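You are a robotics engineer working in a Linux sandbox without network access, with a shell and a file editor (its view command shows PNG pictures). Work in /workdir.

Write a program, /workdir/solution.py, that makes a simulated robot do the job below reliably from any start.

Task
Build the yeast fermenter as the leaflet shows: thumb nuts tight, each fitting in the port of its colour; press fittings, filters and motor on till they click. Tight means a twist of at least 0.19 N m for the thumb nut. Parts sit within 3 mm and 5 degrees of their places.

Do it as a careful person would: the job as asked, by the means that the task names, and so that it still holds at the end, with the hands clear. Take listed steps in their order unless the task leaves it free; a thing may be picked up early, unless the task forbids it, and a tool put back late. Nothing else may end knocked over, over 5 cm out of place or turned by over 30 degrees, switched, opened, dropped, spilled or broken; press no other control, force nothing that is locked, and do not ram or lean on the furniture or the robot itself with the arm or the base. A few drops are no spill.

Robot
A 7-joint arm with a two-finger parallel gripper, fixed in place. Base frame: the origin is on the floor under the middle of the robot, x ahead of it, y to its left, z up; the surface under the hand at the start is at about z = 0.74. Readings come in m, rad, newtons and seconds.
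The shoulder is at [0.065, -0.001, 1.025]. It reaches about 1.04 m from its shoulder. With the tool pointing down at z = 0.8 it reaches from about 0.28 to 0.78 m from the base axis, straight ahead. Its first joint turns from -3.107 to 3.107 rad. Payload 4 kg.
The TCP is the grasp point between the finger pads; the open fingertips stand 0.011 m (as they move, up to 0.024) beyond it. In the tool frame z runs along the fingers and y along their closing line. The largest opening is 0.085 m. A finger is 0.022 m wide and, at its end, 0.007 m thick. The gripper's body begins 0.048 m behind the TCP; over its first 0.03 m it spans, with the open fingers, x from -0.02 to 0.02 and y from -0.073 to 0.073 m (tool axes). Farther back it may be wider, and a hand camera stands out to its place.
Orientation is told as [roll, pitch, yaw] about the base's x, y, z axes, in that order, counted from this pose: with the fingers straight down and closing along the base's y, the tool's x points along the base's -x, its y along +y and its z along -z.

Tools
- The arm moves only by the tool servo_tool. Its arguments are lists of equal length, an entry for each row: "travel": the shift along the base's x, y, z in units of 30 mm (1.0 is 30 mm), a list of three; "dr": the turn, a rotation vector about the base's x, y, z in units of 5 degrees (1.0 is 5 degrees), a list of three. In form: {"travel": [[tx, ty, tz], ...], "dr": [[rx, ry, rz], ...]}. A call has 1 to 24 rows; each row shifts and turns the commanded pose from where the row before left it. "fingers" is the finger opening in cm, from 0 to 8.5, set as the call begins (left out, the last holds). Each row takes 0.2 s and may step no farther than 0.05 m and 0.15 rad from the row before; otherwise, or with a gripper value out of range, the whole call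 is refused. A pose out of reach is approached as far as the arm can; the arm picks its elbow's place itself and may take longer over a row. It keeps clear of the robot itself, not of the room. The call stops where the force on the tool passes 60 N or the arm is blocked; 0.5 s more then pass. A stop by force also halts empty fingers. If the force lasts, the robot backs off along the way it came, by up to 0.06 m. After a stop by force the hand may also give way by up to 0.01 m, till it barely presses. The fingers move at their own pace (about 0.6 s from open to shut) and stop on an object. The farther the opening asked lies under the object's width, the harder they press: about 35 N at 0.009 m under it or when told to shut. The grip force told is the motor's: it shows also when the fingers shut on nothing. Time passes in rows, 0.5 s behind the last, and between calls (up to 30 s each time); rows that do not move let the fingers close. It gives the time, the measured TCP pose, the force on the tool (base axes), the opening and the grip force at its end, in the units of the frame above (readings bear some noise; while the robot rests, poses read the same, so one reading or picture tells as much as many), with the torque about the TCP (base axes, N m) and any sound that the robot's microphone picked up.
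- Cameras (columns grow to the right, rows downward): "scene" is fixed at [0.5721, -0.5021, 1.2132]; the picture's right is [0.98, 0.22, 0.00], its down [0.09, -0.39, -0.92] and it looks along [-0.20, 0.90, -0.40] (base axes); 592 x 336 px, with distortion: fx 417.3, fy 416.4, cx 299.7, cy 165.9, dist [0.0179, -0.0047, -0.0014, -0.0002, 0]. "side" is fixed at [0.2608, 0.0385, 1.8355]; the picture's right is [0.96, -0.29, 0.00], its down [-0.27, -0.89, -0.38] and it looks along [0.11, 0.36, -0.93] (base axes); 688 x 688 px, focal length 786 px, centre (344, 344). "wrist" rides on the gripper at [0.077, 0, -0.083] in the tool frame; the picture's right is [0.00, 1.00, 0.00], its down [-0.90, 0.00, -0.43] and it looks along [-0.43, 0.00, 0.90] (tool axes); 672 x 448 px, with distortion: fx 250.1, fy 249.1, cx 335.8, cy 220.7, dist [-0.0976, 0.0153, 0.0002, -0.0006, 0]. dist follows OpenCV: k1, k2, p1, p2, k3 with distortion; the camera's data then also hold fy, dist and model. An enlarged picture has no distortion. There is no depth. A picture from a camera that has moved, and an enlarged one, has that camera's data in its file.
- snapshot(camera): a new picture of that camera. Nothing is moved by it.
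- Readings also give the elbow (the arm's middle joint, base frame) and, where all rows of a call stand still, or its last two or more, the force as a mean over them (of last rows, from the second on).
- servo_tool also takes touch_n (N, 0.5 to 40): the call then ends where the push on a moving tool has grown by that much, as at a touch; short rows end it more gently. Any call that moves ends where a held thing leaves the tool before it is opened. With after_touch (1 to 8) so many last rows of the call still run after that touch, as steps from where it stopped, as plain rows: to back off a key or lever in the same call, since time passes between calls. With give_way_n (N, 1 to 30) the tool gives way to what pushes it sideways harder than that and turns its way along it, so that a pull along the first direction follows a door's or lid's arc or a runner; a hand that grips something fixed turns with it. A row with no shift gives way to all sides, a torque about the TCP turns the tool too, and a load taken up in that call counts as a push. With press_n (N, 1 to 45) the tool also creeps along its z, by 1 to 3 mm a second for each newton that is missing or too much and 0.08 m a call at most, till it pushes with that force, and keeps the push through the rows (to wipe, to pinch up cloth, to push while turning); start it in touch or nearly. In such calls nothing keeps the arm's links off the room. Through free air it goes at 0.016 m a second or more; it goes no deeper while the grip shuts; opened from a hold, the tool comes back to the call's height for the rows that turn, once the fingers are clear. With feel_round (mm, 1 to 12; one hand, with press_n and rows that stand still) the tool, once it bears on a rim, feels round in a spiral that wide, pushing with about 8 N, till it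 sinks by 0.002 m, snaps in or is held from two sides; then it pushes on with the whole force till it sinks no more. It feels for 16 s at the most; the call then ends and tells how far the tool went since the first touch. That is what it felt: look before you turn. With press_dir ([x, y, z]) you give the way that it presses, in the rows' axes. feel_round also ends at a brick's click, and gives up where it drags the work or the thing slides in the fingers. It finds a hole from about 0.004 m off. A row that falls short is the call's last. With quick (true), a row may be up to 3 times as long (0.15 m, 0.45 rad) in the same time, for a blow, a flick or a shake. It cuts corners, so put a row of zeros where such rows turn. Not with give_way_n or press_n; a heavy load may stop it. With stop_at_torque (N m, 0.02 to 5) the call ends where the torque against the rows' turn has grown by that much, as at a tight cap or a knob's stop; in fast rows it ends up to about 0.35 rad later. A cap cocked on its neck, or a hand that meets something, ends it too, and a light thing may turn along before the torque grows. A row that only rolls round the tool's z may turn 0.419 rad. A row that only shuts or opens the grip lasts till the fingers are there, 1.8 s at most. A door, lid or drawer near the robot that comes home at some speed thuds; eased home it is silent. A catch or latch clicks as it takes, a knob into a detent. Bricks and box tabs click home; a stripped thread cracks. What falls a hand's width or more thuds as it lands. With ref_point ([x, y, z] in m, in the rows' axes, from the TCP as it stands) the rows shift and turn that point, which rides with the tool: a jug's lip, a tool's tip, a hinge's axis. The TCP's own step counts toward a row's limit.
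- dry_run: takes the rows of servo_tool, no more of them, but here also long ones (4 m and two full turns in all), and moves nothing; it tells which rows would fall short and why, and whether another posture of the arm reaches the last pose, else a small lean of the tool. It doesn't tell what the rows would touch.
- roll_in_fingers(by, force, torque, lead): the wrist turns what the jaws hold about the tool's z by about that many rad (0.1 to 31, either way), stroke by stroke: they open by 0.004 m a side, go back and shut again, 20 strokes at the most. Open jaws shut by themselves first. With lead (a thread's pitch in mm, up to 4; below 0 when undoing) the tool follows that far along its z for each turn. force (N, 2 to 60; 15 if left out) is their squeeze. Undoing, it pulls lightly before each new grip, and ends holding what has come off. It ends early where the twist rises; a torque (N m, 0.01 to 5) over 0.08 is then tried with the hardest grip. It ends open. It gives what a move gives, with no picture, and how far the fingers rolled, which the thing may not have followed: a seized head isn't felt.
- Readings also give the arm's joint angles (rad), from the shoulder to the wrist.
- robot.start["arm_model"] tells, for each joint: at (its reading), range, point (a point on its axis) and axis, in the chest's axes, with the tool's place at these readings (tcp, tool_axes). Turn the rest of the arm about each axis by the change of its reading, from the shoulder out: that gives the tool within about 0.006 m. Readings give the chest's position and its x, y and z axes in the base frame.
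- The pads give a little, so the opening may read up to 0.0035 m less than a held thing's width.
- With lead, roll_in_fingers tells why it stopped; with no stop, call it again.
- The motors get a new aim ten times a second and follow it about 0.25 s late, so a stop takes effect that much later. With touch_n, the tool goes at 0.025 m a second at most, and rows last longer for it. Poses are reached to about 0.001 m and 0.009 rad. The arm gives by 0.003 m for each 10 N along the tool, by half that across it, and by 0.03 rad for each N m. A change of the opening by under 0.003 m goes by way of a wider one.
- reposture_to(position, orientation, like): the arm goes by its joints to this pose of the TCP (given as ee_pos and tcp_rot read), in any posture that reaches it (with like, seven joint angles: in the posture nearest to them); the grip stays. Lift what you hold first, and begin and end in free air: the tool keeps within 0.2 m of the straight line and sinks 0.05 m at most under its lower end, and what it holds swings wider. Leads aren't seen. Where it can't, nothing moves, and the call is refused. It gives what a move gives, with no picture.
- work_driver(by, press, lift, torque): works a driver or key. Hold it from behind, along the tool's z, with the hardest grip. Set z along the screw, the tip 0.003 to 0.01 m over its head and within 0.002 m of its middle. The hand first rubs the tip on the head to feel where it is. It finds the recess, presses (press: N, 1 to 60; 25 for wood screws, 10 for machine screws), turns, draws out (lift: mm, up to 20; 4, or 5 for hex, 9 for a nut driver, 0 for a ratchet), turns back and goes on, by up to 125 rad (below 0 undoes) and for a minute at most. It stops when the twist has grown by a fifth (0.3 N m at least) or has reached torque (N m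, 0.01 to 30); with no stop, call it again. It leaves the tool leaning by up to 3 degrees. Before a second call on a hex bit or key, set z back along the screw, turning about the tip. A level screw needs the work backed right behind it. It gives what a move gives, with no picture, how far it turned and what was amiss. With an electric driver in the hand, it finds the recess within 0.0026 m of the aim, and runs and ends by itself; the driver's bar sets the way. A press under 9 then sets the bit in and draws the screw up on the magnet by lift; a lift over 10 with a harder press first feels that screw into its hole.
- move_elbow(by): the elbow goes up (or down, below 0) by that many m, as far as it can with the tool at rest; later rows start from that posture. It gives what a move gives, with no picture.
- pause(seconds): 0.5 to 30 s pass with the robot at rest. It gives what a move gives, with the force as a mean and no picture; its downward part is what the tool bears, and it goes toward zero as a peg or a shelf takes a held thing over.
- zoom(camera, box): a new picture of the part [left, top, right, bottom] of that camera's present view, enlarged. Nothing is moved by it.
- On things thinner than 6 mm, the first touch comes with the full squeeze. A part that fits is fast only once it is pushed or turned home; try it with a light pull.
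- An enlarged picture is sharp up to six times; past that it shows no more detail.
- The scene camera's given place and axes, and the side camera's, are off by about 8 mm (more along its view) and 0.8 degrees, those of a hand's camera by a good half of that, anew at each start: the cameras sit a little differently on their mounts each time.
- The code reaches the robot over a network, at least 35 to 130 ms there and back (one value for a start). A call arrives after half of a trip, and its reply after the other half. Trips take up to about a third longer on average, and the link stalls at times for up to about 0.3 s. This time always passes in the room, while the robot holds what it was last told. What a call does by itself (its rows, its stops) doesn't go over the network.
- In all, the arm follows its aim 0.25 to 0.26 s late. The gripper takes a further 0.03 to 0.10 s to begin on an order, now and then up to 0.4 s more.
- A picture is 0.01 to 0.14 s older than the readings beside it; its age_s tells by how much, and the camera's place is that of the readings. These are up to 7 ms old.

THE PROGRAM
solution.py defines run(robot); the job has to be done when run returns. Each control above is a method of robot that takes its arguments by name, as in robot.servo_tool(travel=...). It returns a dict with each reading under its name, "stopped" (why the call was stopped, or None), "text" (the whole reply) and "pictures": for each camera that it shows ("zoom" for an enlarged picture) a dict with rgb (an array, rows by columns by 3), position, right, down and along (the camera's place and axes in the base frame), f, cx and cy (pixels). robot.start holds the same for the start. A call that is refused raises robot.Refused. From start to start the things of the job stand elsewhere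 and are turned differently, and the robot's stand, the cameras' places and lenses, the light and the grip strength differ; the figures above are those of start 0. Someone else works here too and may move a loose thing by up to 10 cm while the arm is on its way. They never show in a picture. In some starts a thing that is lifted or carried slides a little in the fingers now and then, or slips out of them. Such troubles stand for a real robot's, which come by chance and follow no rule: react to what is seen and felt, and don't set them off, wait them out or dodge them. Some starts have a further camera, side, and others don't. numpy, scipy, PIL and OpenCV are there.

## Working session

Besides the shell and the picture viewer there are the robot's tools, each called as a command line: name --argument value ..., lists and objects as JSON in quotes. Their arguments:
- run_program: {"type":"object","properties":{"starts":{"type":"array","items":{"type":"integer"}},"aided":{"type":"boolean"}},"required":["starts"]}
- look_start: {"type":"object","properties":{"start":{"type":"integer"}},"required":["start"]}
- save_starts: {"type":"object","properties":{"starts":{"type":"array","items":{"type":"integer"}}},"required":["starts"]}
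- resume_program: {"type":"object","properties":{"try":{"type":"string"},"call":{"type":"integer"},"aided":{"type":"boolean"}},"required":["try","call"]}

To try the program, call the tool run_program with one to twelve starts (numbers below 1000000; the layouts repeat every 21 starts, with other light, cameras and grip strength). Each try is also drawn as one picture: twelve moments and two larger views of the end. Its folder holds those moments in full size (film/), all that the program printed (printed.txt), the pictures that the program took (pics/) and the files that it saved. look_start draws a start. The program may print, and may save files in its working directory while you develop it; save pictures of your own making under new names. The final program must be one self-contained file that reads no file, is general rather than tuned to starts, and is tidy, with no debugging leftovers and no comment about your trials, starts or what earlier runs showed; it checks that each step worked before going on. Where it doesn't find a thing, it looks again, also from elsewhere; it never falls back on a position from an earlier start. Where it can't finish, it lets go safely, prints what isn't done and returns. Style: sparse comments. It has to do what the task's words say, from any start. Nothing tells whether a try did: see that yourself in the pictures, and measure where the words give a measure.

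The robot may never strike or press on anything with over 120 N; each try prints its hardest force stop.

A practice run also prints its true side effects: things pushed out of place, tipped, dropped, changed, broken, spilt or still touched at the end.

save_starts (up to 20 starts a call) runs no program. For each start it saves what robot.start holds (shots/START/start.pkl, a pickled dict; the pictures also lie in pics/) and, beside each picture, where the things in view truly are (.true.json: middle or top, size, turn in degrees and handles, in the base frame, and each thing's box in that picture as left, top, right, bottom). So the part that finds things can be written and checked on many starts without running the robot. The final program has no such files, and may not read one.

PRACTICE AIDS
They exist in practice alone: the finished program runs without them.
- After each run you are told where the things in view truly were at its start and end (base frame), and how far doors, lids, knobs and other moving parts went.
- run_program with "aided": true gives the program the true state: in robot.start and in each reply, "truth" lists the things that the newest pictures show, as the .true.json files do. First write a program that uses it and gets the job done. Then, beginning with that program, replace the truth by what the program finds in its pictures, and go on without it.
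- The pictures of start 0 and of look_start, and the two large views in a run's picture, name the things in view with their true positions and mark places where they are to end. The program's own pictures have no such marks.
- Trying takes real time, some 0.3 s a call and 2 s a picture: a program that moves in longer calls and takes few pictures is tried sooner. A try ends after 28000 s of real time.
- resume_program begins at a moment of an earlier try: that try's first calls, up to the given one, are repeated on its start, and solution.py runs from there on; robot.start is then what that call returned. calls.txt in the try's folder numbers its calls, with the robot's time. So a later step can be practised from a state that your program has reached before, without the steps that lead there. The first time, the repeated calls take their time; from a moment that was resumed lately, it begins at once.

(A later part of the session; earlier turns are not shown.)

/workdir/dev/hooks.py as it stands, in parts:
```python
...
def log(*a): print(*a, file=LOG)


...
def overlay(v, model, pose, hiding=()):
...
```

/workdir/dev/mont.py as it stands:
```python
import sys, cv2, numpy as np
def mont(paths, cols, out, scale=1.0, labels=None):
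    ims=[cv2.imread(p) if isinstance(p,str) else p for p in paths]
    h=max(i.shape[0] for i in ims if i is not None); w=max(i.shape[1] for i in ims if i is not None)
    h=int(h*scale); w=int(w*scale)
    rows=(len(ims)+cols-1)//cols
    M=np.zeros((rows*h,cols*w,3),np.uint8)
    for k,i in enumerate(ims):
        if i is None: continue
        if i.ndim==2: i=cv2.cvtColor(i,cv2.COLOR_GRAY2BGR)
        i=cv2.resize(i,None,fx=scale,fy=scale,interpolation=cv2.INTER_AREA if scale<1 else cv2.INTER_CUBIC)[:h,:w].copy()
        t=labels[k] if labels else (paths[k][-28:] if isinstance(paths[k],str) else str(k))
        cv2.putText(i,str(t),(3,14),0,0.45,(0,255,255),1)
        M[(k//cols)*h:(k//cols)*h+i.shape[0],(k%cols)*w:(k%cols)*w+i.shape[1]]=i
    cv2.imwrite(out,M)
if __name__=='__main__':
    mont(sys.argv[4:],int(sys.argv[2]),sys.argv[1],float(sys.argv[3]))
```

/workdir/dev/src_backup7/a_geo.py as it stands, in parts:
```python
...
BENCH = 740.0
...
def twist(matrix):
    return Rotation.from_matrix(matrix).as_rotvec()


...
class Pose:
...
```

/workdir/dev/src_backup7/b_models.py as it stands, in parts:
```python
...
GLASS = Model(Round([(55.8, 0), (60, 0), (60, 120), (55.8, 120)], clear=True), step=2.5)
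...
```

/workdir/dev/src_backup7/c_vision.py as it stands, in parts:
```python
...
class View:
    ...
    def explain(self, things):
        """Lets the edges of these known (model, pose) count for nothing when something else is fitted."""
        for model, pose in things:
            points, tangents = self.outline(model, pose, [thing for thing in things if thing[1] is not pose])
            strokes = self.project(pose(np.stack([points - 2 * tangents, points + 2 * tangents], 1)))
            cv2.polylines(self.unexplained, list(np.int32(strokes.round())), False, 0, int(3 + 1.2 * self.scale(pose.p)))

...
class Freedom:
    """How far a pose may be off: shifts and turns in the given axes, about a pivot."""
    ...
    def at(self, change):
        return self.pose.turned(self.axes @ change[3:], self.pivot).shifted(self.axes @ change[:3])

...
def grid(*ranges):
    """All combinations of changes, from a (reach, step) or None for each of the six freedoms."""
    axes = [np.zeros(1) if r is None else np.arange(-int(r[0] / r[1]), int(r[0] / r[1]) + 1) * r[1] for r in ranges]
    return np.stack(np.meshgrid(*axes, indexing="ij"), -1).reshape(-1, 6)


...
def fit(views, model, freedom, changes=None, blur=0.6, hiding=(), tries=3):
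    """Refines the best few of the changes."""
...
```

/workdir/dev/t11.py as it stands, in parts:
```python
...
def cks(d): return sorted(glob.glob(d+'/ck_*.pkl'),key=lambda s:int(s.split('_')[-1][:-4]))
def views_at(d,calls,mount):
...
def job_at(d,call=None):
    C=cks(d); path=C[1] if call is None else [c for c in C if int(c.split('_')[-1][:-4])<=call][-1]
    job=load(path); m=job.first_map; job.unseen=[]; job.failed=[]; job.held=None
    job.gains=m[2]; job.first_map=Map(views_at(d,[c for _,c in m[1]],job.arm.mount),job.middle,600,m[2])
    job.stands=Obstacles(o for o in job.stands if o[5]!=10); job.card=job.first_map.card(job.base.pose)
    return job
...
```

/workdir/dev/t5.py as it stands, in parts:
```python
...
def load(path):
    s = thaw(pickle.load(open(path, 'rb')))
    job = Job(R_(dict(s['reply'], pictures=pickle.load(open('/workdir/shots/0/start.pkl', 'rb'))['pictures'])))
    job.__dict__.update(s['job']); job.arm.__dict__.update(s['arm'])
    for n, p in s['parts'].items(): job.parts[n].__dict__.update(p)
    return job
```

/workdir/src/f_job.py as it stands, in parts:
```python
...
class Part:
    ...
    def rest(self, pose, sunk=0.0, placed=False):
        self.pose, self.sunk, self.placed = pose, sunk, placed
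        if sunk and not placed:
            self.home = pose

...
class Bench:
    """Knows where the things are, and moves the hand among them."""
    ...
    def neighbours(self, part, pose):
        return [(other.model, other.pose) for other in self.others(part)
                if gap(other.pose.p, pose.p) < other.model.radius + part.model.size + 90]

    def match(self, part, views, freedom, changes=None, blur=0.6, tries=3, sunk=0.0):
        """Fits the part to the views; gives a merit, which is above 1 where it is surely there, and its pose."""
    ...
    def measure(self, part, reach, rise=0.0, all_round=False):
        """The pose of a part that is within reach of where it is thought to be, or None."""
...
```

```bash
cd /workdir && sed -n 188,235p runs/025_start132/log.txt | cut -c1-330; echo; for d in runs/025_start1{24,25,26,27}; do grep -A22 "== .* glass" $d/log.txt | grep -E "GLASS|merit|pick" | cut -c1-200; done
```

```text
   merit 1.41
  fit@107 measure IMPELLER 0.86 at=[346.64 431.07 844.83] d=[-0.04 -0.05 -0.1 ] r=[0.   0.   0.01] 
   merit 1.41
== 107 glass
 choose glass roll=0.1 tilt=0 room=30.0 reach=48
  #108 t=215/493 servo2  p=[349.5, 431.5, 940.6] F=[0.4, -0.3, -0.2] T=[0.06, -0.03, -0.01] w=62.0/0 j3,7=0.2,-0.1  
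  #109 t=218/496 servo11 {'fingers': 2.0} p=[277.8, 626.2, 915.4] F=[-0.08, -0.13, -0.17] T=[0.01, -0.02, 0.01] w=19.7/0 j3,7=0.1,0.1  
  fit@110 measure GLASS 0.43 at=[222.21 641.2  740.  ] d=[-0.2 -0.3  0. ] r=[0. 0. 0.] 
   merit 1.45
 choose glass roll=0.1 tilt=0 room=30.0 reach=49
  #111 t=221/500 servo7 {'fingers': 2.0} p=[278.0, 625.8, 886.0] F=[0.28, -0.07, -0.17] T=[0.02, 0.01, -0.01] w=19.7/0 j3,7=0.1,0.1  
  #112 t=224/502 servo12 {'touch_n': 8} p=[277.7, 625.9, 857.8] F=[-0.4, 0.0, -1.1] T=[-0.02, 0.04, 0.0] w=19.7/0 j3,7=0.1,0.1  
  #113 t=225/505 servo1 {'fingers': 0.0} p=[277.7, 626.0, 858.0] F=[0.1, 0.55, 0.39] T=[-0.09, 0.11, -0.05] w=4.5/33 j3,7=0.1,0.1  
  #114 t=226/507 servo1  p=[278.4, 624.3, 871.2] F=[0.3, 0.0, -5.3] T=[-0.03, -0.2, 0.01] w=4.5/33 j3,7=0.1,0.1  
 pick glass slant=0 tilt=0
 choose roll=-0.1 tilt=0 room=8.1 reach=192
  #115 t=231/520 servo23  p=[388.2, 390.1, 1038.2] F=[-1.22, 3.2, -1.78] T=[0.22, 0.03, -0.06] w=4.3/32 j3,7=0.2,0.0  
  fit@116 measure_held GLASS 0.21 at=[352.47 436.93 921.34] d=[-7.56  0.75  0.71] r=[ 0.11  3.07 -1.88] 
  fit@117 measure_held GLASS 0.42 at=[311.44 398.13 950.81] d=[48.87 -1.24 30.16] r=[ -0.15 -27.98  -4.  ] 
 choose roll=1.4 tilt=28 room=1.9 reach=178
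  #118 t=234/533 servo10  p=[399.8, 410.8, 1021.8] F=[-0.1, 0.4, -0.7] T=[0.05, 0.01, 0.04] w=0.0/29 j3,7=0.1,0.5 stopped in row 7: the held thing left the tool; the commanded pose is now the measured one 
TROUBLE the arm stopped on its way: stopped in row 7: the held thing left the tool; the commanded pose is now the measured one
  #119 t=236/535 servo4 {'fingers': 2.0} p=[398.8, 411.9, 1021.7] F=[-0.03, -0.11, 0.02] T=[0.0, -0.04, 0.03] w=20.4/0 j3,7=0.1,0.5  
  #120 t=237/537 servo3  p=[393.2, 396.3, 1070.1] F=[1.1, 0.3, -0.4] T=[0.03, -0.01, -0.03] w=20.4/0 j3,7=0.1,0.5  
  fit@121 measure GLASS 0.51 at=[346.99 431.44 765.37] d=[0.36 0.12 3.07] r=[0. 0. 0.] 
   merit 1.71
 recover glass True
== 121 cage
 choose cage roll=0.3 tilt=10 room=30.0 reach=17
  #122 t=242/543 servo16 {'fingers': 2.1} p=[90.6, 743.7, 903.2] F=[0.02, -0.04, 0.26] T=[0.01, 0.01, -0.01] w=20.9/0 j3,7=-0.1,0.3  
  fit@123 measure CAGE 0.66 at=[140.4  765.77 740.  ] d=[0.06 0.22 0.  ] r=[0.  0.  0.1] 
   merit 1.48
  fit@123 measure CAGE 0.66 at=[140.4  765.77 740.  ] d=[-0. -0.  0.] r=[0.   0.   0.01] 
   merit 1.47
 choose cage roll=0.3 tilt=10 room=30.0 reach=17
  #124 t=245/550 servo7 {'fingers': 2.1} p=[91.5, 741.8, 875.9] F=[-0.01, -0.08, 0.08] T=[0.0, 0.01, 0.0] w=20.9/0 j3,7=-0.1,0.3  
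  #125 t=248/553 servo12 {'touch_n': 8} p=[89.4, 745.6, 850.4] F=[0.0, -0.9, -0.5] T=[0.02, 0.0, 0.0] w=20.9/0 j3,7=-0.1,0.3  
  #126 t=249/554 servo1 {'fingers': 0.0} p=[89.6, 745.6, 850.7] F=[0.04, 0.1, 0.32] T=[0.0, 0.02, 0.01] w=3.5/32 j3,7=-0.1,0.3  
  #127 t=250/556 servo1  p=[90.3, 744.9, 864.3] F=[-0.9, 0.3, -1.4] T=[-0.02, 0.05, 0.02] w=3.5/31 j3,7=-0.1,0.3  
 pick cage slant=10 tilt=10
 choose roll=-0.9 tilt=10 room=24.6 reach=182
  #128 t=256/565 servo24  p=[326.2, 480.7, 1027.6] F=[-0.2, -0.2, -1.4] T=[0.06, 0.02, 0.04] w=3.5/31 j3,7=0.4,-0.7  
  #129 t=257/566 servo3  p=[326.3, 480.8, 1028.0] F=[0.2, 0.18, -0.87] T=[0.09, 0.02, 0.0] w=3.5/31 j3,7=0.4,-0.7  
  fit@130 measure_held CAGE 0.41 at=[343.15 430.52 912.01] d=[ 5.67 -0.16 -5.51] r=[-0.08 -2.24 -0.2 ] 
  #131 t=260/573 servo12 {'touch_n': 8} p=[325.5, 481.2, 1015.4] F=[0.0, 0.4, -1.3] T=[0.04, 0.02, -0.01] w=3.5/31 j3,7=0.4,-0.7  
  #132 t=261/574 servo3  p=[327.6, 479.6, 1000.9] F=[0.22, 0.17, -1.92] T=[0.09, 0.01, -0.04] w=3.5/31 j3,7=0.4,-0.7  
  #133 t=263/576 servo3  p=[326.5, 481.0, 1000.6] F=[0.26, -0.17, -1.17] T=[0.03, 0.03, -0.01] w=3.5/30 j3,7=0.4,-0.7  
  #134 t=264/578 servo3  p=[326.5, 480.9, 1000.7] F=[0.17, -0.16, -1.07] T=[0.05, 0.03, -0.04] w=3.5/31 j3,7=0.4,-0.7  

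  fit@115 measure GLASS 0.49 at=[318.08 561.7  740.  ] d=[0.42 0.33 0.  ] r=[0. 0. 0.] 
   merit 1.62
 pick glass slant=0 tilt=1
  fit@121 measure_held GLASS 0.67 at=[421.55 363.31 913.67] d=[-1.75  1.9  -3.87] r=[ 0.71  0.23 -1.37] 
  fit@128 measure GLASS 0.68 at=[417.83 361.3  762.28] d=[ 0.38  0.58 -0.02] r=[0. 0. 0.] 
  fit@105 measure GLASS 0.64 at=[262.83 670.61 740.  ] d=[0.09 0.06 0.  ] r=[0. 0. 0.] 
   merit 2.12
 pick glass slant=0 tilt=0
  fit@111 measure_held GLASS 0.76 at=[380.61 464.6  915.68] d=[ 1.31  1.37 -1.11] r=[ 0.35 -0.09  1.05] 
  fit@118 measure GLASS 0.70 at=[382.16 466.52 761.76] d=[ 0.1  -0.07 -0.54] r=[0. 0. 0.] 
  fit@115 measure GLASS 0.52 at=[263.86 624.   740.  ] d=[-0.14 -0.16  0.  ] r=[0. 0. 0.] 
   merit 1.73
 pick glass slant=0 tilt=1
  fit@121 measure_held GLASS 0.69 at=[346.8  433.87 914.76] d=[-0.6  -1.44 -1.51] r=[-0.73  0.06  0.46] 
  fit@128 measure GLASS 0.70 at=[346.78 430.57 762.1 ] d=[ 0.25 -0.7  -0.2 ] r=[0. 0. 0.] 
  fit@155 measure GLASS 0.54 at=[584.93 279.36 740.  ] d=[ 0.05 -0.33  0.  ] r=[0. 0. 0.] 
   merit 1.80
 pick glass slant=0 tilt=1
  fit@161 measure_held GLASS 0.70 at=[501.45  61.41 917.37] d=[-0.21 -1.39 -1.35] r=[-0.92  0.17 -0.2 ] 
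```

```bash
cd /workdir && cat dev/t5.py | head -60; grep -h "measure_held GLASS" runs/02[345]*/log.txt | cut -c1-150 | head -60
```

```text
exec(open('/workdir/dev/data.py').read())
def thaw(x):
    if isinstance(x, tuple) and len(x) == 3 and isinstance(x[0], str) and x[0] == 'POSE': return Pose(x[1], x[2])
    if isinstance(x, dict): return {k: thaw(v) for k, v in x.items()}
    return x
class R_:
    Refused=Exception
    def __init__(s,st): s.start=st
def load(path):
    s = thaw(pickle.load(open(path, 'rb')))
    job = Job(R_(dict(s['reply'], pictures=pickle.load(open('/workdir/shots/0/start.pkl', 'rb'))['pictures'])))
    job.__dict__.update(s['job']); job.arm.__dict__.update(s['arm'])
    for n, p in s['parts'].items(): job.parts[n].__dict__.update(p)
    return job
  fit@122 measure_held GLASS 0.64 at=[450.45 325.65 917.  ] d=[ 3.26 -1.11 -1.16] r=[-0.43 -0.2  -3.01] err=[-0.05 -0.51 -1.  ] ttilt=0
  fit@160 measure_held GLASS 0.71 at=[346.2  434.23 917.02] d=[-0.53 -1.48 -1.38] r=[-0.51  0.18  0.17] err=[ 0.25 -0.34 -0.98] ttilt=1
  fit@115 measure_held GLASS 0.71 at=[502.41  61.32 917.11] d=[-1.48 -1.54 -1.61] r=[-0.56 -0.12  1.67] err=[ 0.55 -0.35 -0.89] ttilt=1
  fit@156 measure_held GLASS 0.68 at=[417.47 359.79 918.23] d=[ 0.7   1.4  -1.58] r=[ 0.36 -0.09  0.65] err=[ 0.26 -0.05 -0.77] ttilt=0
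  fit@113 measure_held GLASS 0.72 at=[384.59 465.5  917.33] d=[ 0.06  1.54 -0.62] r=[0.43 0.22 0.45] err=[-0.06  0.4  -0.67] ttilt=1
  fit@118 measure_held GLASS 0.67 at=[345.81 431.99 916.43] d=[ 0.13 -1.32 -1.38] r=[-0.62 -0.07 -0.07] err=[ 0.51 -0.38 -0.58] ttilt=1
  fit@122 measure_held GLASS 0.74 at=[499.55  60.79 917.15] d=[ 0.8  -1.29 -1.73] r=[-0.55  0.19 -1.09] err=[ 0.33 -0.58 -0.85] ttilt=0
  fit@119 measure_held GLASS 0.69 at=[453.47 398.96 918.09] d=[-2.38 -1.11 -0.89] r=[-0.25 -0.09  2.81] err=[-0.23  0.    0.09] ttilt=0
  fit@120 measure_held GLASS 0.70 at=[345.67 433.39 917.63] d=[-0.43 -1.58 -1.51] r=[-0.44 -0.06  0.55] err=[-0.05 -0.76 -0.37] ttilt=0
  fit@116 measure_held GLASS 0.68 at=[454.4  324.28 916.74] d=[-0.55  1.41 -1.12] r=[ 0.51  0.21 -0.16] err=[ 0.13 -0.32 -0.26] ttilt=1
  fit@127 measure_held GLASS 0.74 at=[502.08 -87.17 915.86] d=[-1.18 -1.74 -1.14] r=[-0.82  0.18  0.77] err=[ 0.06  0.53 -0.16] ttilt=1
  fit@119 measure_held GLASS 0.61 at=[349.59 431.93 917.64] d=[-0.18  1.78 -1.23] r=[ 0.53 -0.08 -0.33] err=[ 0.28  0.29 -1.36] ttilt=1
  fit@309 measure_held GLASS 0.72 at=[ 325.8  -380.78  918.21] d=[ 0.16 -1.31 -0.73] r=[-0.54  0.27 -0.38] err=[-0.47 -0.23  0.21] ttilt=1
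  fit@116 measure_held GLASS 0.69 at=[500.95  61.42 917.44] d=[-0.21 -1.54 -1.26] r=[-0.51 -0.19  0.57] err=[ 0.04 -0.8  -0.57] ttilt=0
  fit@186 measure_held GLASS 0.67 at=[499.86  62.87 916.05] d=[-0.63 -1.47 -1.89] r=[-0.8   0.05  0.65] err=[-0.12  0.07 -0.95] ttilt=1
  fit@695 measure_held GLASS 0.66 at=[383.43 467.87 918.85] d=[-0.75  1.35 -1.14] r=[ 0.71  0.19 -0.39] err=[-0.43  0.09 -0.16] ttilt=1
  fit@702 measure_held GLASS 0.33 at=[382.11 465.52 796.2 ] d=[10.92 -0.23  3.33] r=[-0.29 -4.59  2.22] err=[ 1.8   1.19 -5.84] ttilt=8
  fit@709 measure_held GLASS 0.38 at=[384.09 468.97 772.55] d=[-0.03  0.22 -9.95] r=[ 0.22  0.01 -0.02] err=[  2.93   2.55 -27.46] ttilt=10
  fit@713 measure_held GLASS 0.45 at=[382.68 467.11 765.76] d=[  1.82   0.38 -11.74] r=[0.64 0.14 2.15] err=[  0.74   1.42 -39.24] ttilt=11
  fit@143 measure_held GLASS 0.60 at=[452.05 394.57 918.02] d=[ 0.83  1.49 -1.01] r=[ 0.51 -0.08  0.81] err=[-0.27 -0.21  0.02] ttilt=1
  fit@455 measure_held GLASS 0.70 at=[500.33 109.02 916.15] d=[-1.18  1.36 -1.01] r=[ 0.52  0.15 -0.77] err=[ 0.02  0.44 -0.85] ttilt=1
  fit@117 measure_held GLASS 0.67 at=[417.8  431.04 917.26] d=[-0.28  1.3  -1.2 ] r=[0.49 0.24 0.11] err=[-0.35  0.38 -0.75] ttilt=1
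  fit@219 measure_held GLASS 0.68 at=[500.08   7.05 914.76] d=[-0.04  0.86 -1.3 ] r=[ 0.35 -0.02 -0.29] err=[ 0.19  0.36 -0.24] ttilt=0
  fit@119 measure_held GLASS 0.71 at=[500.85  60.67 920.76] d=[-0.07 -1.83 -1.32] r=[-0.49  0.15 -0.3 ] err=[-0.49  0.35 -1.24] ttilt=1
  fit@440 measure_held GLASS 0.62 at=[451.45 322.06 919.05] d=[ 2.16 -1.25 -1.1 ] r=[-0.27  0.02 -2.05] err=[0.34 0.21 0.05] ttilt=0
  fit@128 measure_held GLASS 0.63 at=[345.57 431.92 920.16] d=[ 0.54 -0.92  0.5 ] r=[-0.09 -0.25 -0.22] err=[0.74 0.2  0.16] ttilt=0
  fit@121 measure_held GLASS 0.67 at=[421.55 363.31 913.67] d=[-1.75  1.9  -3.87] r=[ 0.71  0.23 -1.37] 
  fit@111 measure_held GLASS 0.76 at=[380.61 464.6  915.68] d=[ 1.31  1.37 -1.11] r=[ 0.35 -0.09  1.05] 
  fit@121 measure_held GLASS 0.69 at=[346.8  433.87 914.76] d=[-0.6  -1.44 -1.51] r=[-0.73  0.06  0.46] 
  fit@161 measure_held GLASS 0.70 at=[501.45  61.41 917.37] d=[-0.21 -1.39 -1.35] r=[-0.92  0.17 -0.2 ] 
  fit@117 measure_held GLASS 0.69 at=[455.14 396.99 918.06] d=[-0.22  1.22 -0.49] r=[ 0.32 -0.1  -0.4 ] 
  fit@117 measure_held GLASS 0.55 at=[346.49 431.34 918.15] d=[ 0.51 -1.4  -1.01] r=[-0.52 -0.13 -0.17] 
  fit@117 measure_held GLASS 0.62 at=[453.62 323.61 914.27] d=[ 0.29  1.73 -4.6 ] r=[ 0.58 -0.43 -0.44] 
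  fit@116 measure_held GLASS 0.66 at=[498.43 -88.62 914.1 ] d=[ 1.2  -1.65 -3.69] r=[-0.6  -0.27 -0.8 ] 
  fit@116 measure_held GLASS 0.21 at=[352.47 436.93 921.34] d=[-7.56  0.75  0.71] r=[ 0.11  3.07 -1.88] 
  fit@117 measure_held GLASS 0.42 at=[311.44 398.13 950.81] d=[48.87 -1.24 30.16] r=[ -0.15 -27.98  -4.  ] 
  fit@123 measure_held GLASS 0.67 at=[ 325.98 -380.14  916.88] d=[-0.27 -1.45 -1.02] r=[-0.4   0.27 -0.22] 
  fit@116 measure_held GLASS 0.71 at=[499.7   61.27 914.58] d=[ 0.43 -1.97 -3.63] r=[-0.96 -0.29  0.05] 
  fit@117 measure_held GLASS 0.56 at=[499.    60.48 917.11] d=[ 0.21 -1.27 -1.21] r=[-0.58 -0.1  -0.11] 
```

```bash
cd /workdir && cat > dev/t13.py <<'EOF'
import re,glob,sys,collections,numpy as np
S=collections.defaultdict(list)
who=sys.argv[1]
for f in sorted(glob.glob('runs/02[0-9]*/log.txt')):
    for l in open(f):
        if m:=re.match(r'  fit@(\d+) '+who+r' (\w+) ([\d.]+) at=\[(.*?)\] d=\[(.*?)\] r=\[(.*?)\] ?(?:err=\[(.*?)\] ttilt=(\d+))?',l):
            v=lambda s: np.array(s.split(),float) if s else None
            S[m[2]].append((float(m[3]),f[5:-8],int(m[1]),v(m[5]),v(m[6]),v(m[7]),m[8],v(m[4])))
for k,L in S.items():
    sh=np.array([e[0] for e in L]); print(k,len(L),np.percentile(sh,[0,2,5,10,25,50,100]).round(2))
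    for e in sorted(L,key=lambda e:e[0])[:int(sys.argv[2])]: print('    ',e[0],e[1],e[2],'d',e[3].round(),'r',e[4].round(),'err',e[5] if e[5] is None else e[5].round(),e[6],'z',round(e[7][2]))
EOF
python3 dev/t13.py measure_held 7
```

```text
SHAFT 47 [0.3  0.34 0.37 0.74 0.8  0.82 0.88]
     0.3 024_start115 267 d [-13.   1.   4.] r [1. 6. 0.] err [-6. -6.  5.] 2 z 790
     0.34 024_start115 260 d [-10.  -0.   3.] r [-0.  5.  0.] err [-6.  3.  4.] 3 z 817
     0.37 024_start115 268 d [-63.   1.  19.] r [ 1. 29. -0.] err [-27. -18.  12.] 2 z 805
     0.38 024_start115 261 d [35.  1. 22.] r [  0. -17.   0.] err [  9. -11.  20.] 3 z 837
     0.73 025_start129 56 d [ 0.  0. -0.] r [-0.  0.  0.] err None None z 813
     0.75 024_start116 82 d [ 0.  0. -1.] r [-0.  0. -0.] err [ 0. -0. -1.] 0 z 810
     0.75 025_start135 58 d [ 0.  0. -1.] r [-0.  0. -0.] err None None z 814
IMPELLER 93 [0.28 0.42 0.75 0.78 0.8  0.82 0.85]
     0.28 022_start6 104 d [ 0. -0.  5.] r [ 0.  4. -0.] err [1. 1. 2.] 45 z 918
     0.34 022_start6 105 d [ 9. -0. -8.] r [-0. 23. -1.] err [ -7.  -7. -11.] 45 z 905
     0.43 024_start123 430 d [ 0. -0.  3.] r [0. 5. 0.] err [-1. -3.  6.] 57 z 922
     0.72 025_start129 70 d [ 0. -0.  0.] r [ 0.  1. -0.] err None None z 918
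     0.74 025_start129 102 d [ 0. -0.  0.] r [0. 1. 0.] err None None z 918
     0.76 024_start120 74 d [ 1. -0. -0.] r [-0.  0.  0.] err [ 0. -0. -0.] 1 z 917
     0.77 023_start111 104 d [ 1.  0. -1.] r [-0.  1.  1.] err [-0.  0. -1.] 1 z 918
SPACER 46 [0.64 0.69 0.7  0.73 0.74 0.76 0.9 ]
     0.64 025_start129 86 d [ 1.  0. -0.] r [-0.  1.  0.] err None None z 919
     0.7 023_start108 90 d [ 1.  0. -1.] r [ 0.  1. -0.] err [ 0. -1. -1.] 0 z 919
     0.7 025_start126 90 d [ 1.  0. -0.] r [-0.  1.  0.] err None None z 918
     0.72 024_start118 86 d [ 0.  0. -0.] r [ 0.  2. -0.] err [-0. -0. -0.] 1 z 918
     0.73 022_start7 91 d [ 0. -0. -1.] r [-0.  2.  0.] err [-0.  0. -1.] 1 z 918
     0.73 023_start103 87 d [-0.  0. -0.] r [ 0.  2. -0.] err [-0.  0. -1.] 1 z 918
     0.73 023_start104 82 d [ 1.  0. -0.] r [-0.  0.  0.] err [-1. -0. -1.] 0 z 920
GLASS 74 [0.21 0.35 0.44 0.6  0.67 0.7  0.81]
     0.21 025_start132 116 d [-8.  1.  1.] r [ 0.  3. -2.] err None None z 921
     0.33 024_start115 702 d [11. -0.  3.] r [-0. -5.  2.] err [ 2.  1. -6.] 8 z 796
     0.38 024_start115 709 d [ -0.   0. -10.] r [ 0.  0. -0.] err [  3.   3. -27.] 10 z 773
     0.42 025_start132 117 d [49. -1. 30.] r [ -0. -28.  -4.] err None None z 951
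     0.45 024_start115 713 d [  2.   0. -12.] r [1. 0. 2.] err [  1.   1. -39.] 11 z 766
     0.55 025_start129 117 d [ 1. -1. -1.] r [-1. -0. -0.] err None None z 918
     0.56 025_start135 117 d [ 0. -1. -1.] r [-1. -0. -0.] err None None z 917
CAGE 97 [0.28 0.41 0.51 0.55 0.6  0.63 0.72]
     0.28 025_start132 288 d [  7.   1. -10.] r [ 1. -3.  1.] err None None z 909
     0.37 025_start132 289 d [  9.   0. -15.] r [ 0. -3.  1.] err None None z 904
     0.41 025_start132 130 d [ 6. -0. -6.] r [-0. -2. -0.] err None None z 912
     0.42 025_start134 137 d [ 1. -1. -9.] r [-1. -1.  1.] err None None z 909
     0.5 022_start3 177 d [-1. -1. -3.] r [-1.  0.  0.] err [-0. -1. -2.] 1 z 915
     0.51 023_start108 138 d [ 0. -2. -5.] r [-1. -1.  0.] err [-0. -1. -3.] 1 z 914
     0.52 022_start6 483 d [7. 0. 8.] r [ 0. -5.  0.] err [1. 1. 5.] 6 z 898
GASKET 46 [0.62 0.63 0.63 0.64 0.68 0.7  0.81]
     0.62 022_start12 1016 d [-3. -0.  0.] r [ 0. -1.  3.] err [ 0. -0. -1.] 0 z 919
     0.63 025_start130 152 d [-0. -0. -1.] r [-1. -1. -0.] err None None z 918
     0.63 025_start135 151 d [1. 0. 1.] r [ 1. -0. -1.] err None None z 920
     0.64 023_start100 158 d [ 0. -0. -0.] r [-0. -0.  0.] err [-1.  0. -0.] 0 z 918
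     0.64 024_start121 519 d [ 2. -0. -0.] r [-0. -1.  2.] err [-1. -0. -1.] 0 z 918
     0.65 020_start5 149 d [-2.  0.  3.] r [ 2. -2.  2.] err [ 0. -1.  0.] 3 z 920
     0.65 025_start132 430 d [-0.  0. -0.] r [-0. -0. -0.] err None None z 916
PLATE 125 [0.73 0.77 0.77 0.78 0.8  0.8  0.86]
     0.73 025_start129 167 d [ 1.  0. -0.] r [ 0. -0.  7.] err None None z 917
     0.75 023_start111 172 d [-0.  0. -1.] r [ 0. -0.  7.] err [ 0. -1. -0.] 1 z 918
     0.77 023_start107 174 d [ 0.  0. -0.] r [-0. -0.  7.] err [ 0. -0. -0.] 1 z 918
     0.77 023_start110 227 d [ 1. -0. -0.] r [ 0. -0.  7.] err [0. 1. 1.] 0 z 920
     0.77 024_start115 1189 d [-0.  0.  0.] r [0. 2. 0.] err [0. 1. 1.] 2 z 912
     0.77 024_start115 1213 d [-1.  0.  0.] r [0. 4. 0.] err [0. 0. 1.] 5 z 912
     0.77 024_start122 177 d [ 0. -0.  1.] r [ 0. -0.  7.] err [-0.  0.  2.] 0 z 920
NUT 162 [0.54 0.59 0.6  0.61 0.64 0.67 0.82]
     0.54 023_start105 215 d [ 0. -0.  0.] r [-0.  1. -0.] err [-0.  0. -0.] 2 z 915
     0.54 025_start129 231 d [-0.  0. -0.] r [0. 2. 0.] err None None z 916
     0.58 024_start116 278 d [ 0. -0. -0.] r [0. 2. 0.] err [ 0.  0. -1.] 2 z 914
     0.59 022_start12 1361 d [ 0. -0. -0.] r [-0.  2.  0.] err [-0. -0. -0.] 2 z 917
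     0.59 023_start109 194 d [ 0. -0.  1.] r [ 0.  2. -0.] err [0. 0. 0.] 2 z 917
     0.59 024_start119 477 d [ 0. -0. -1.] r [-0.  1.  0.] err [-1.  0. -1.] 1 z 915
     0.59 025_start135 182 d [ 0. -0. -0.] r [ 0.  2. -0.] err None None z 915
THIN_PROBE 33 [0.53 0.53 0.56 0.59 0.63 0.66 0.97]
     0.53 023_start111 288 d [ 6. -0.  1.] r [-0. -3.  0.] err [-1. -2.  0.] 0 z 917
     0.53 025_start135 294 d [ 2. -1.  0.] r [-0. -1. -0.] err None None z 917
     0.58 025_start129 311 d [ 1. -0.  0.] r [-0. -1. -0.] err None None z 918
     0.59 024_start122 349 d [-0. -0. -1.] r [-0. -0. -0.] err [-0.  0.  0.] 0 z 916
     0.6 023_start100 310 d [0. 1. 1.] r [ 0. -0.  0.] err [1. 1. 2.] 1 z 910
     0.61 025_start127 346 d [-1. -0.  1.] r [-0. -0.  0.] err None None z 919
     0.61 025_start128 293 d [-0. -0.  1.] r [-0.  0.  0.] err None None z 917
CONDENSER 32 [0.63 0.64 0.65 0.66 0.68 0.71 0.92]
     0.63 025_start127 404 d [1. 1. 1.] r [ 1. -1. -0.] err None None z 915
     0.64 024_start116 451 d [ 1.  0. -1.] r [-0. -1.  0.] err [-0. -1. -0.] 0 z 917
     0.66 023_start101 398 d [ 1. -0. -0.] r [-0. -1.  0.] err [ 0. -0. -0.] 0 z 918
     0.66 025_start129 366 d [ 1. -0. -0.] r [-0. -0. -0.] err None None z 917
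     0.67 023_start107 348 d [0. 0. 1.] r [ 1. -1.  0.] err [-0.  0.  0.] 1 z 916
     0.67 025_start131 441 d [1. 0. 0.] r [-0. -1. -0.] err None None z 917
     0.68 022_start4 603 d [ 1.  0. -0.] r [ 0. -1. -0.] err [-1. -0. -0.] 0 z 916
FILTER 58 [0.71 0.74 0.75 0.77 0.79 0.84 0.89]
     0.71 025_start129 410 d [0. 0. 1.] r [-0. -1. -0.] err None None z 963
     0.74 023_start111 372 d [ 1.  0. -0.] r [ 1. -1.  0.] err None None z 978
     0.74 025_start126 382 d [0. 0. 0.] r [-1. -1. -0.] err None None z 978
     0.75 023_start105 380 d [ 0. -0.  0.] r [ 1. -1.  0.] err None None z 980
     0.76 025_start128 386 d [1. 0. 0.] r [-1. -0. -0.] err None None z 980
     0.76 025_start129 395 d [ 1. -0.  1.] r [-0. -1.  0.] err None None z 981
     0.77 024_start118 565 d [-3.  0. -2.] r [-0. 11. -0.] err None None z 960
PROBE 61 [0.7  0.8  0.82 0.85 0.87 0.9  0.97]
     0.7 024_start118 405 d [-6. -0.  0.] r [ 0.  3. -0.] err [ 3. -1.  0.] 1 z 917
     0.79 023_start111 315 d [ 1. -0. -0.] r [-0. -0.  0.] err [-1. -0. -1.] 0 z 917
     0.82 024_start120 342 d [ 2.  0. -3.] r [ 0. -2. -0.] err [1. 2. 2.] 1 z 912
     0.82 025_start129 325 d [-0. -0. -0.] r [0. 0. 0.] err None None z 918
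     0.83 025_start131 353 d [-3.  0. -1.] r [-0.  1. -0.] err None None z 918
     0.85 023_start100 323 d [-0.  0. -1.] r [ 0.  0. -0.] err [-0.  0. -1.] 0 z 916
     0.85 024_start112 567 d [ 1. -0.  0.] r [-0. -0.  0.] err [-1.  1.  0.] 0 z 917
PLUG 31 [0.66 0.74 0.79 0.82 0.85 0.87 0.91]
     0.66 025_start130 346 d [ 0. -0. -2.] r [-0.  1. -0.] err None None z 914
     0.79 023_start110 404 d [ 2. -1. -1.] r [-1. -2.  0.] err None None z 916
     0.79 025_start129 352 d [ 1.  0. -2.] r [-0. -1.  0.] err None None z 913
     0.82 023_start107 328 d [ 1.  0. -1.] r [ 1. -0. -0.] err None None z 918
     0.82 025_start124 348 d [ 1.  0. -0.] r [ 1. -1. -0.] err None None z 915
     0.82 025_start131 382 d [ 1.  0. -2.] r [ 0. -1. -0.] err None None z 914
     0.83 023_start105 330 d [ 1.  0. -1.] r [ 0. -0. -0.] err None None z 918
SPARGER 32 [0.43 0.52 0.57 0.59 0.61 0.64 0.75]
     0.43 025_start131 455 d [13. -0.  4.] r [-0. -5.  0.] err None None z 921
     0.57 023_start111 357 d [ 3. -0. -0.] r [-0. -1.  0.] err [-1.  0. -1.] 0 z 916
     0.57 025_start126 367 d [-1. -0.  1.] r [0. 0. 0.] err None None z 916
     0.59 023_start107 363 d [ 1. -1.  2.] r [-0. -0.  0.] err [ 1. -0.  2.] 0 z 919
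     0.59 025_start129 380 d [ 0. -0. -0.] r [-0.  0. -0.] err None None z 917
     0.59 025_start135 362 d [ 4. -0. -1.] r [-0. -1. -0.] err None None z 916
     0.59 025_start135 366 d [-0.  0. -0.] r [0. 0. 0.] err None None z 909
MOTOR 29 [0.55 0.57 0.58 0.61 0.64 0.69 0.82]
     0.55 023_start107 411 d [ 2. -0. -1.] r [-0.  0.  0.] err None None z 927
     0.58 024_start112 708 d [ 2. -0. -0.] r [-0. -1. -0.] err None None z 929
     0.59 024_start116 641 d [0. 0. 0.] r [0. 0. 0.] err None None z 929
     0.61 023_start100 427 d [-1. -0.  0.] r [ 0.  1. -0.] err None None z 929
     0.61 023_start111 402 d [-0.  0. -1.] r [-0.  1.  0.] err None None z 927
     0.62 024_start122 1054 d [-1.  0.  1.] r [ 0.  1. -0.] err None None z 929
     0.63 023_start105 409 d [-1.  0. -0.] r [ 0.  1. -0.] err None None z 927
```

```bash
cd /workdir && cat dev/data.py | head -50; cat > dev/t14.py <<'EOF'
exec(open('/workdir/dev/t11.py').read())
def seated_test(d):
    F=pickle.load(open(d+'/fits.pkl','rb')); C=cks(d); tags={}
    for c in C: tags[pickle.load(open(c,'rb'))['tag']]=c
    order=['upper impeller','glass','cage','gasket','head plate']; out=[]
    for prev,name,nxt in zip(order,order[1:],order[2:]):
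        if nxt not in tags: break
        job=load(tags[nxt]); job.held=None; part=job.parts[name]; n=int(tags[nxt].split('_')[-1][:-4])
        if not part.placed: continue
        f=[f for f in F if f['who']=='measure' and f['model']==name.upper() and f['views'][-1][0]<=n][-1]
        res=[]
        for ex in (0,1):
            V=views_at(d,[f['views'][-1][0]],job.arm.mount)
            if ex: V[0].explain(job.neighbours(part,part.pose))
            job.arm.view_of=lambda b:V[0]
            M=[]; match=Bench.match.__get__(job); job.match=lambda *a,**k:(M.append(match(*a,**k)),M[-1])[1]
            job.measure(part,0.2,8.0); res.append(M[-1][0])
        # negative: the next part is not there yet
        if nxt!='head plate':
            p2=job.parts[nxt]; h={'cage':30,'gasket':133.3}[nxt]; p2.rest(Pose([*part.pose.p[:2],BENCH+h],job.base.pose.R),0,True)
            for ex in (0,1):
                V=views_at(d,[f['views'][-1][0]],job.arm.mount)
                if ex: V[0].explain(job.neighbours(p2,p2.pose))
                job.measure(p2,0.2,8.0); res.append(M[-1][0])
        out.append(f"{name} "+' '.join(f'{r:.2f}' for r in res))
    print(d[-8:],' | '.join(out),flush=True)
for d in sorted(glob.glob('runs/025*')): seated_test(d)
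EOF
python3 dev/t14.py
```

```text
import pickle, glob, sys, time, os
exec(''.join(open(f).read() for f in sorted(glob.glob('/workdir/src/*.py'))))
np.set_printoptions(precision=2, suppress=True, linewidth=200)
def records(path):
    out = []
    with open(path + '/views.pkl', 'rb') as f:
        while True:
            try: out.append(pickle.load(f))
            except EOFError: return out
def mkview(r, mount=None):
    c, pic, p, R, op, mp, mR = r
    pic = dict(pic, rgb=cv2.imdecode(pic['rgb'], 1))
    v = View(pic, Pose(p, R), mount or Pose(mp, mR), op); v.call = c; v.rgb = pic['rgb']
    return v
def overlay(v, model, pose, hiding=(), im=None):
    if im is None: im = (255*(v.rgb/255.)**0.8).astype(np.uint8)[...,::-1].copy()
    P, T = v.outline(model, pose, hiding)
    if len(P):
        sc = v.scale(pose(P.mean(0))); px, n, w = v.snap(pose(P), T@pose.R.T, max(1.2, 0.3*sc)); uv = v.project(pose(P))
        ok = (abs(((uv-px)*n).sum(1)) < 0.9*max(1, 0.3*sc)) & (w > 0.4)
        for u, o in zip(uv, ok): cv2.circle(im, tuple(np.round(u*16).astype(int)), 10, (255,255,0) if o else (255,0,255), -1, cv2.LINE_AA, 4)
    return im
sys.path.insert(0, '/workdir/dev')
from mont import mont
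S11 = [1,3,5,7,8,10,11,14,15,16,19,20]
def load11(s):
    r=records(f'runs/011_start{s}'); tr=pickle.load(open(f'runs/011_start{s}/truth.pkl','rb'))
    m=Pose(*pickle.load(open('dev/M11.pkl','rb'))[s])
    return r,tr,mTraceback (most recent call last):
  File "/workdir/dev/t14.py", line 27, in <module>
    for d in sorted(glob.glob('runs/025*')): seated_test(d)
                                             ~~~~~~~~~~~^^^
  File "/workdir/dev/t14.py", line 17, in seated_test
    job.measure(part,0.2,8.0); res.append(M[-1][0])
    ~~~~~~~~~~~^^^^^^^^^^^^^^
  File "<string>", line 1396, in measure
  File "/workdir/dev/t14.py", line 16, in <lambda>
    M=[]; match=Bench.match.__get__(job); job.match=lambda *a,**k:(M.append(match(*a,**k)),M[-1])[1]
                                                                            ~~~~~^^^^^^^^
  File "<string>", line 1246, in match
  File "<string>", line 469, in fit
  File "<string>", line 423, in scores
  File "<string>", line 353, in outline
  File "<string>", line 343, in shows
AttributeError: 'list' object has no attribute 'holds'
```

```bash
cd /workdir && sed -i "s/job=load(tags\[nxt\]); job.held=None;/job=load(tags[nxt]); job.stands=Obstacles(job.stands); job.held=None;/" dev/t14.py && python3 dev/t14.py
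```

```text
start124 glass 2.03 2.75 0.60 0.16 | cage 1.28 1.32 0.43 0.23 | gasket 2.30 2.20
start125 glass 2.23 2.68 0.62 0.25 | cage 1.56 1.42 0.54 0.22 | gasket 2.46 2.45
start126 glass 2.51 2.61 0.57 0.26 | cage 1.41 1.36 0.44 0.32 | gasket 1.99 1.36
start127 glass 2.32 2.65 0.56 0.21 | cage 1.12 1.18 0.47 0.35 | gasket 2.38 2.42
start128 glass 2.34 2.61 0.57 0.12 | cage 1.18 1.04 0.47 0.36 | gasket 2.37 2.20
start129 glass 2.04 2.63 0.45 0.20 | cage 1.20 1.22 0.41 0.25 | gasket 2.08 2.06
start130 glass 2.14 2.47 0.54 0.12 | cage 1.11 1.23 0.36 0.23 | gasket 2.37 2.29
start131 glass 2.54 2.75 0.57 0.18 | cage 1.19 1.19 0.43 0.21 | gasket 2.37 2.13
start132 glass 1.71 0.39 0.58 0.23 | cage 0.84 0.80 0.23 0.15
start133 glass 2.45 2.57 0.49 0.26 | cage 1.28 1.28 0.46 0.18 | gasket 2.48 2.19
start134 glass 2.51 2.63 0.60 0.19 | cage 0.95 0.84 0.48 0.27 | gasket 2.38 2.22
start135 glass 2.07 2.31 0.53 0.20 | cage 1.21 1.26 0.31 0.27 | gasket 2.12 1.94
```

```bash
cd /workdir && cat > dev/t15.py <<'EOF'
exec(open('/workdir/dev/t11.py').read())
d='runs/025_start132'; F=pickle.load(open(d+'/fits.pkl','rb'))
f=[f for f in F if f['who']=='measure_held' and f['views'][-1][0]==117][0]
job=job_at(d,107); V=views_at(d,[116,117,121],job.arm.mount); v=V[1]
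start=Pose(*f['start']); ims=[]
for ex in (0,1):
  if ex:
    v=views_at(d,[117],job.arm.mount)[0]; v.explain(job.neighbours(job.glass,job.base.pose))
  for ch in (grid((14,1),None,(24,1),None,(0.5,0.025),None),grid((20,2),None,(30,2),(0.3,0.05),(1.2,0.04),(0.2,0.1))):
    t=time.time(); fr=Freedom(start,f['spread'],f['axes'],f['pivot'])
    pose,share=fit([v],GLASS,fr,ch,0.6 if len(ch)<70000 else 1.2,tries=6)
    print(ex,len(ch),round(share,2),fr.axes.T@(pose.p-start.p),np.degrees(fr.axes.T@twist(pose.R@start.R.T)),time.time()-t)
    ims.append(overlay(v,GLASS,pose))
cv2.imwrite('dev/o.png',np.vstack([np.hstack(ims[:2]),np.hstack(ims[2:])]))
EOF
python3 dev/t15.py
```

```text
0 58261 0.42 [48.87 -1.24 30.16] [ -0.15 -27.98  -4.  ] 0.7526810169219971
0 2184105 0.38 [-30.53  18.41 -24.1 ] [  8.53   3.43 -19.95] 17.304460287094116
1 58261 0.41 [45.07 -1.55 33.02] [ -0.54 -26.2   -2.39] 0.5213308334350586
1 2184105 0.39 [69.45  8.49 16.68] [  0.02 -32.28  13.5 ] 18.349063396453857
```

View /workdir/dev/o.png

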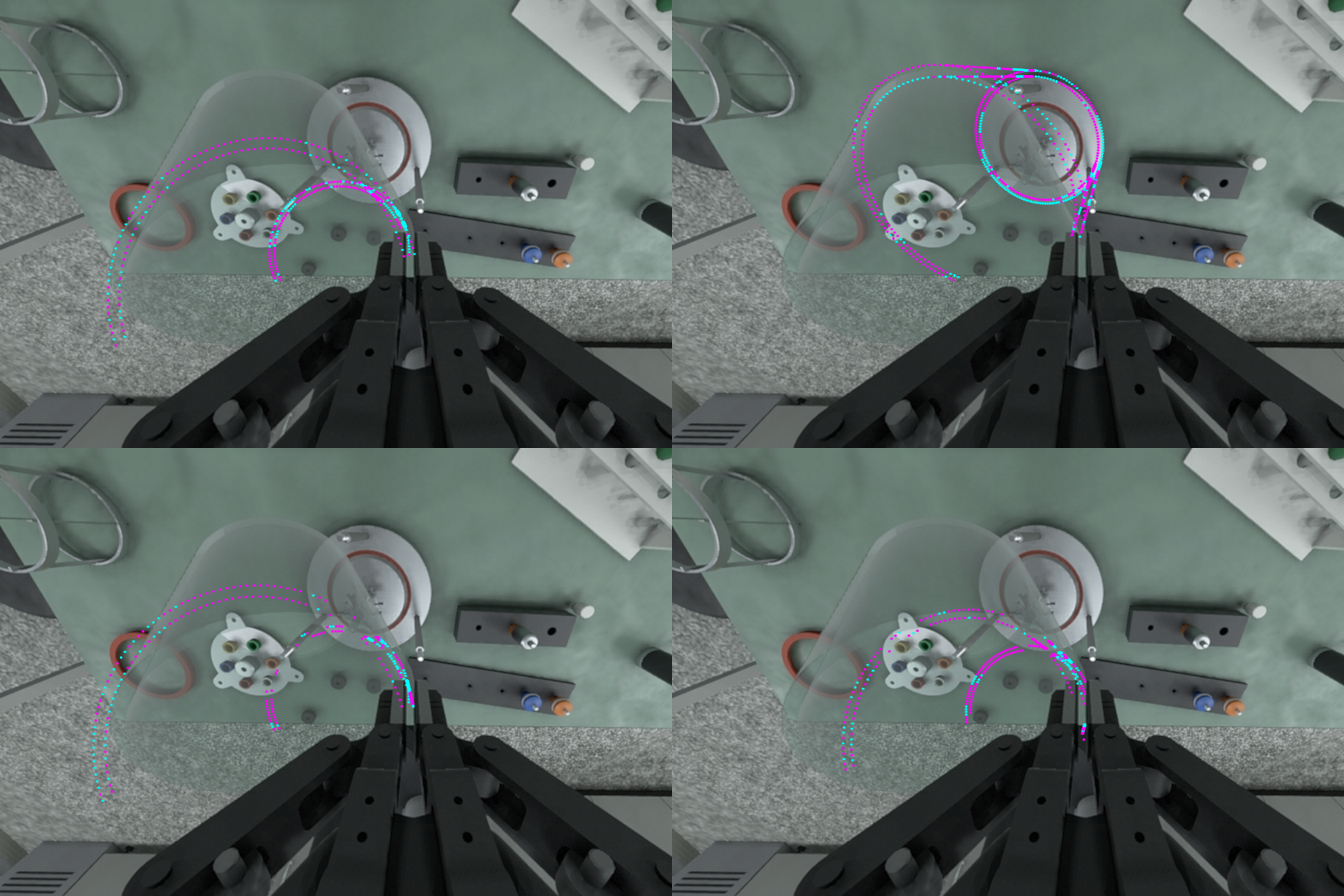

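```bash
cd /workdir && cat > dev/t15.py <<'EOF'
exec(open('/workdir/dev/t11.py').read())
d='runs/025_start132'; F=pickle.load(open(d+'/fits.pkl','rb'))
f=[f for f in F if f['who']=='measure_held' and f['views'][-1][0]==117][0]
job=job_at(d,107); V=views_at(d,[116,117,121],job.arm.mount); v=V[1]
start=Pose(*f['start']); ims=[]; R=[]
t=time.time()
for a in np.arange(-1.0,1.01,0.1):
    fr0=Freedom(start,f['spread'],f['axes'],f['pivot']); p=fr0.at(np.array([0,0,0,0,a,0]))
    fr=Freedom(p,f['spread'],f['axes'],f['pivot'])
    pose,share=fit([v],GLASS,fr,grid((16,1),None,(26,1),(0.04,0.04),(0.05,0.025),(0.1,0.1)),tries=2)
    print(round(a,1),round(share,2),fr.axes.T@(pose.p-start.p),np.degrees(fr.axes.T@twist(pose.R@start.R.T)),time.time()-t); R.append((share,pose))
R.sort(key=lambda e:-e[0])
ims=[overlay(v,GLASS,p) for _,p in R[:4]]
cv2.imwrite('dev/o.png',np.vstack([np.hstack(ims[:2]),np.hstack(ims[2:])]))
EOF
python3 dev/t15.py
```

```text
-1.0 0.31 [94.39 -7.06 39.48] [-11.41 -54.81  11.07] 0.7079877853393555
-0.9 0.39 [90.08  8.28 51.4 ] [  1.27 -52.24   6.79] 1.3863344192504883
-0.8 0.33 [84.86  6.01 23.2 ] [ -3.54 -42.39  13.18] 2.0350892543792725
-0.7 0.3 [90.38  6.08 14.33] [ -5.87 -42.36  19.84] 2.799145221710205
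-0.6 0.44 [76.45  4.18 -2.43] [ -2.68 -34.19  14.48] 3.5665347576141357
-0.5 0.36 [67.26  4.74  5.79] [ -1.42 -30.95  12.13] 4.375949382781982
-0.4 0.35 [41.61  2.67 17.48] [  0.79 -20.16   5.08] 5.106282949447632
-0.3 0.35 [42.84  3.15 23.41] [ -0.15 -18.58   4.36] 5.6461122035980225
-0.2 0.37 [38.61  2.36 22.85] [ -0.99 -14.06  13.04] 6.20451021194458
-0.1 0.3 [-14.15   5.03 -22.62] [  2.46  -4.   -17.73] 6.874596834182739
-0.0 0.26 [-18.89   4.67 -18.77] [ 1.65  3.1  -9.05] 7.454403638839722
0.1 0.27 [-37.99   1.98 -22.97] [ -1.05   8.76 -15.32] 8.06514310836792
0.2 0.26 [-43.22   6.59 -20.17] [  1.12  12.91 -17.2 ] 8.808160305023193
0.3 0.26 [-49.77   8.16   7.28] [  1.79  18.86 -13.71] 9.480332136154175
0.4 0.27 [-45.97   3.81   8.71] [ 0.62 20.33 -7.52] 10.110738754272461
0.5 0.32 [-40.9   -4.86  38.76] [ 0.25 31.23 11.88] 10.69509243965149
0.6 0.32 [-41.42  -1.53  42.92] [ 2.42 33.92 13.71] 11.366546869277954
0.7 0.35 [-42.83  -1.22  49.25] [ 4.37 36.22 21.81] 11.932448387145996
0.8 0.29 [-56.87   1.1   42.28] [ 3.61 42.3   9.61] 12.639750957489014
0.9 0.34 [-65.84   3.2   12.36] [ 5.92 48.14 11.34] 13.37371826171875
1.0 0.25 [-107.05   -1.98   34.08] [ -8.08  60.08 -11.18] 14.148764610290527
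```

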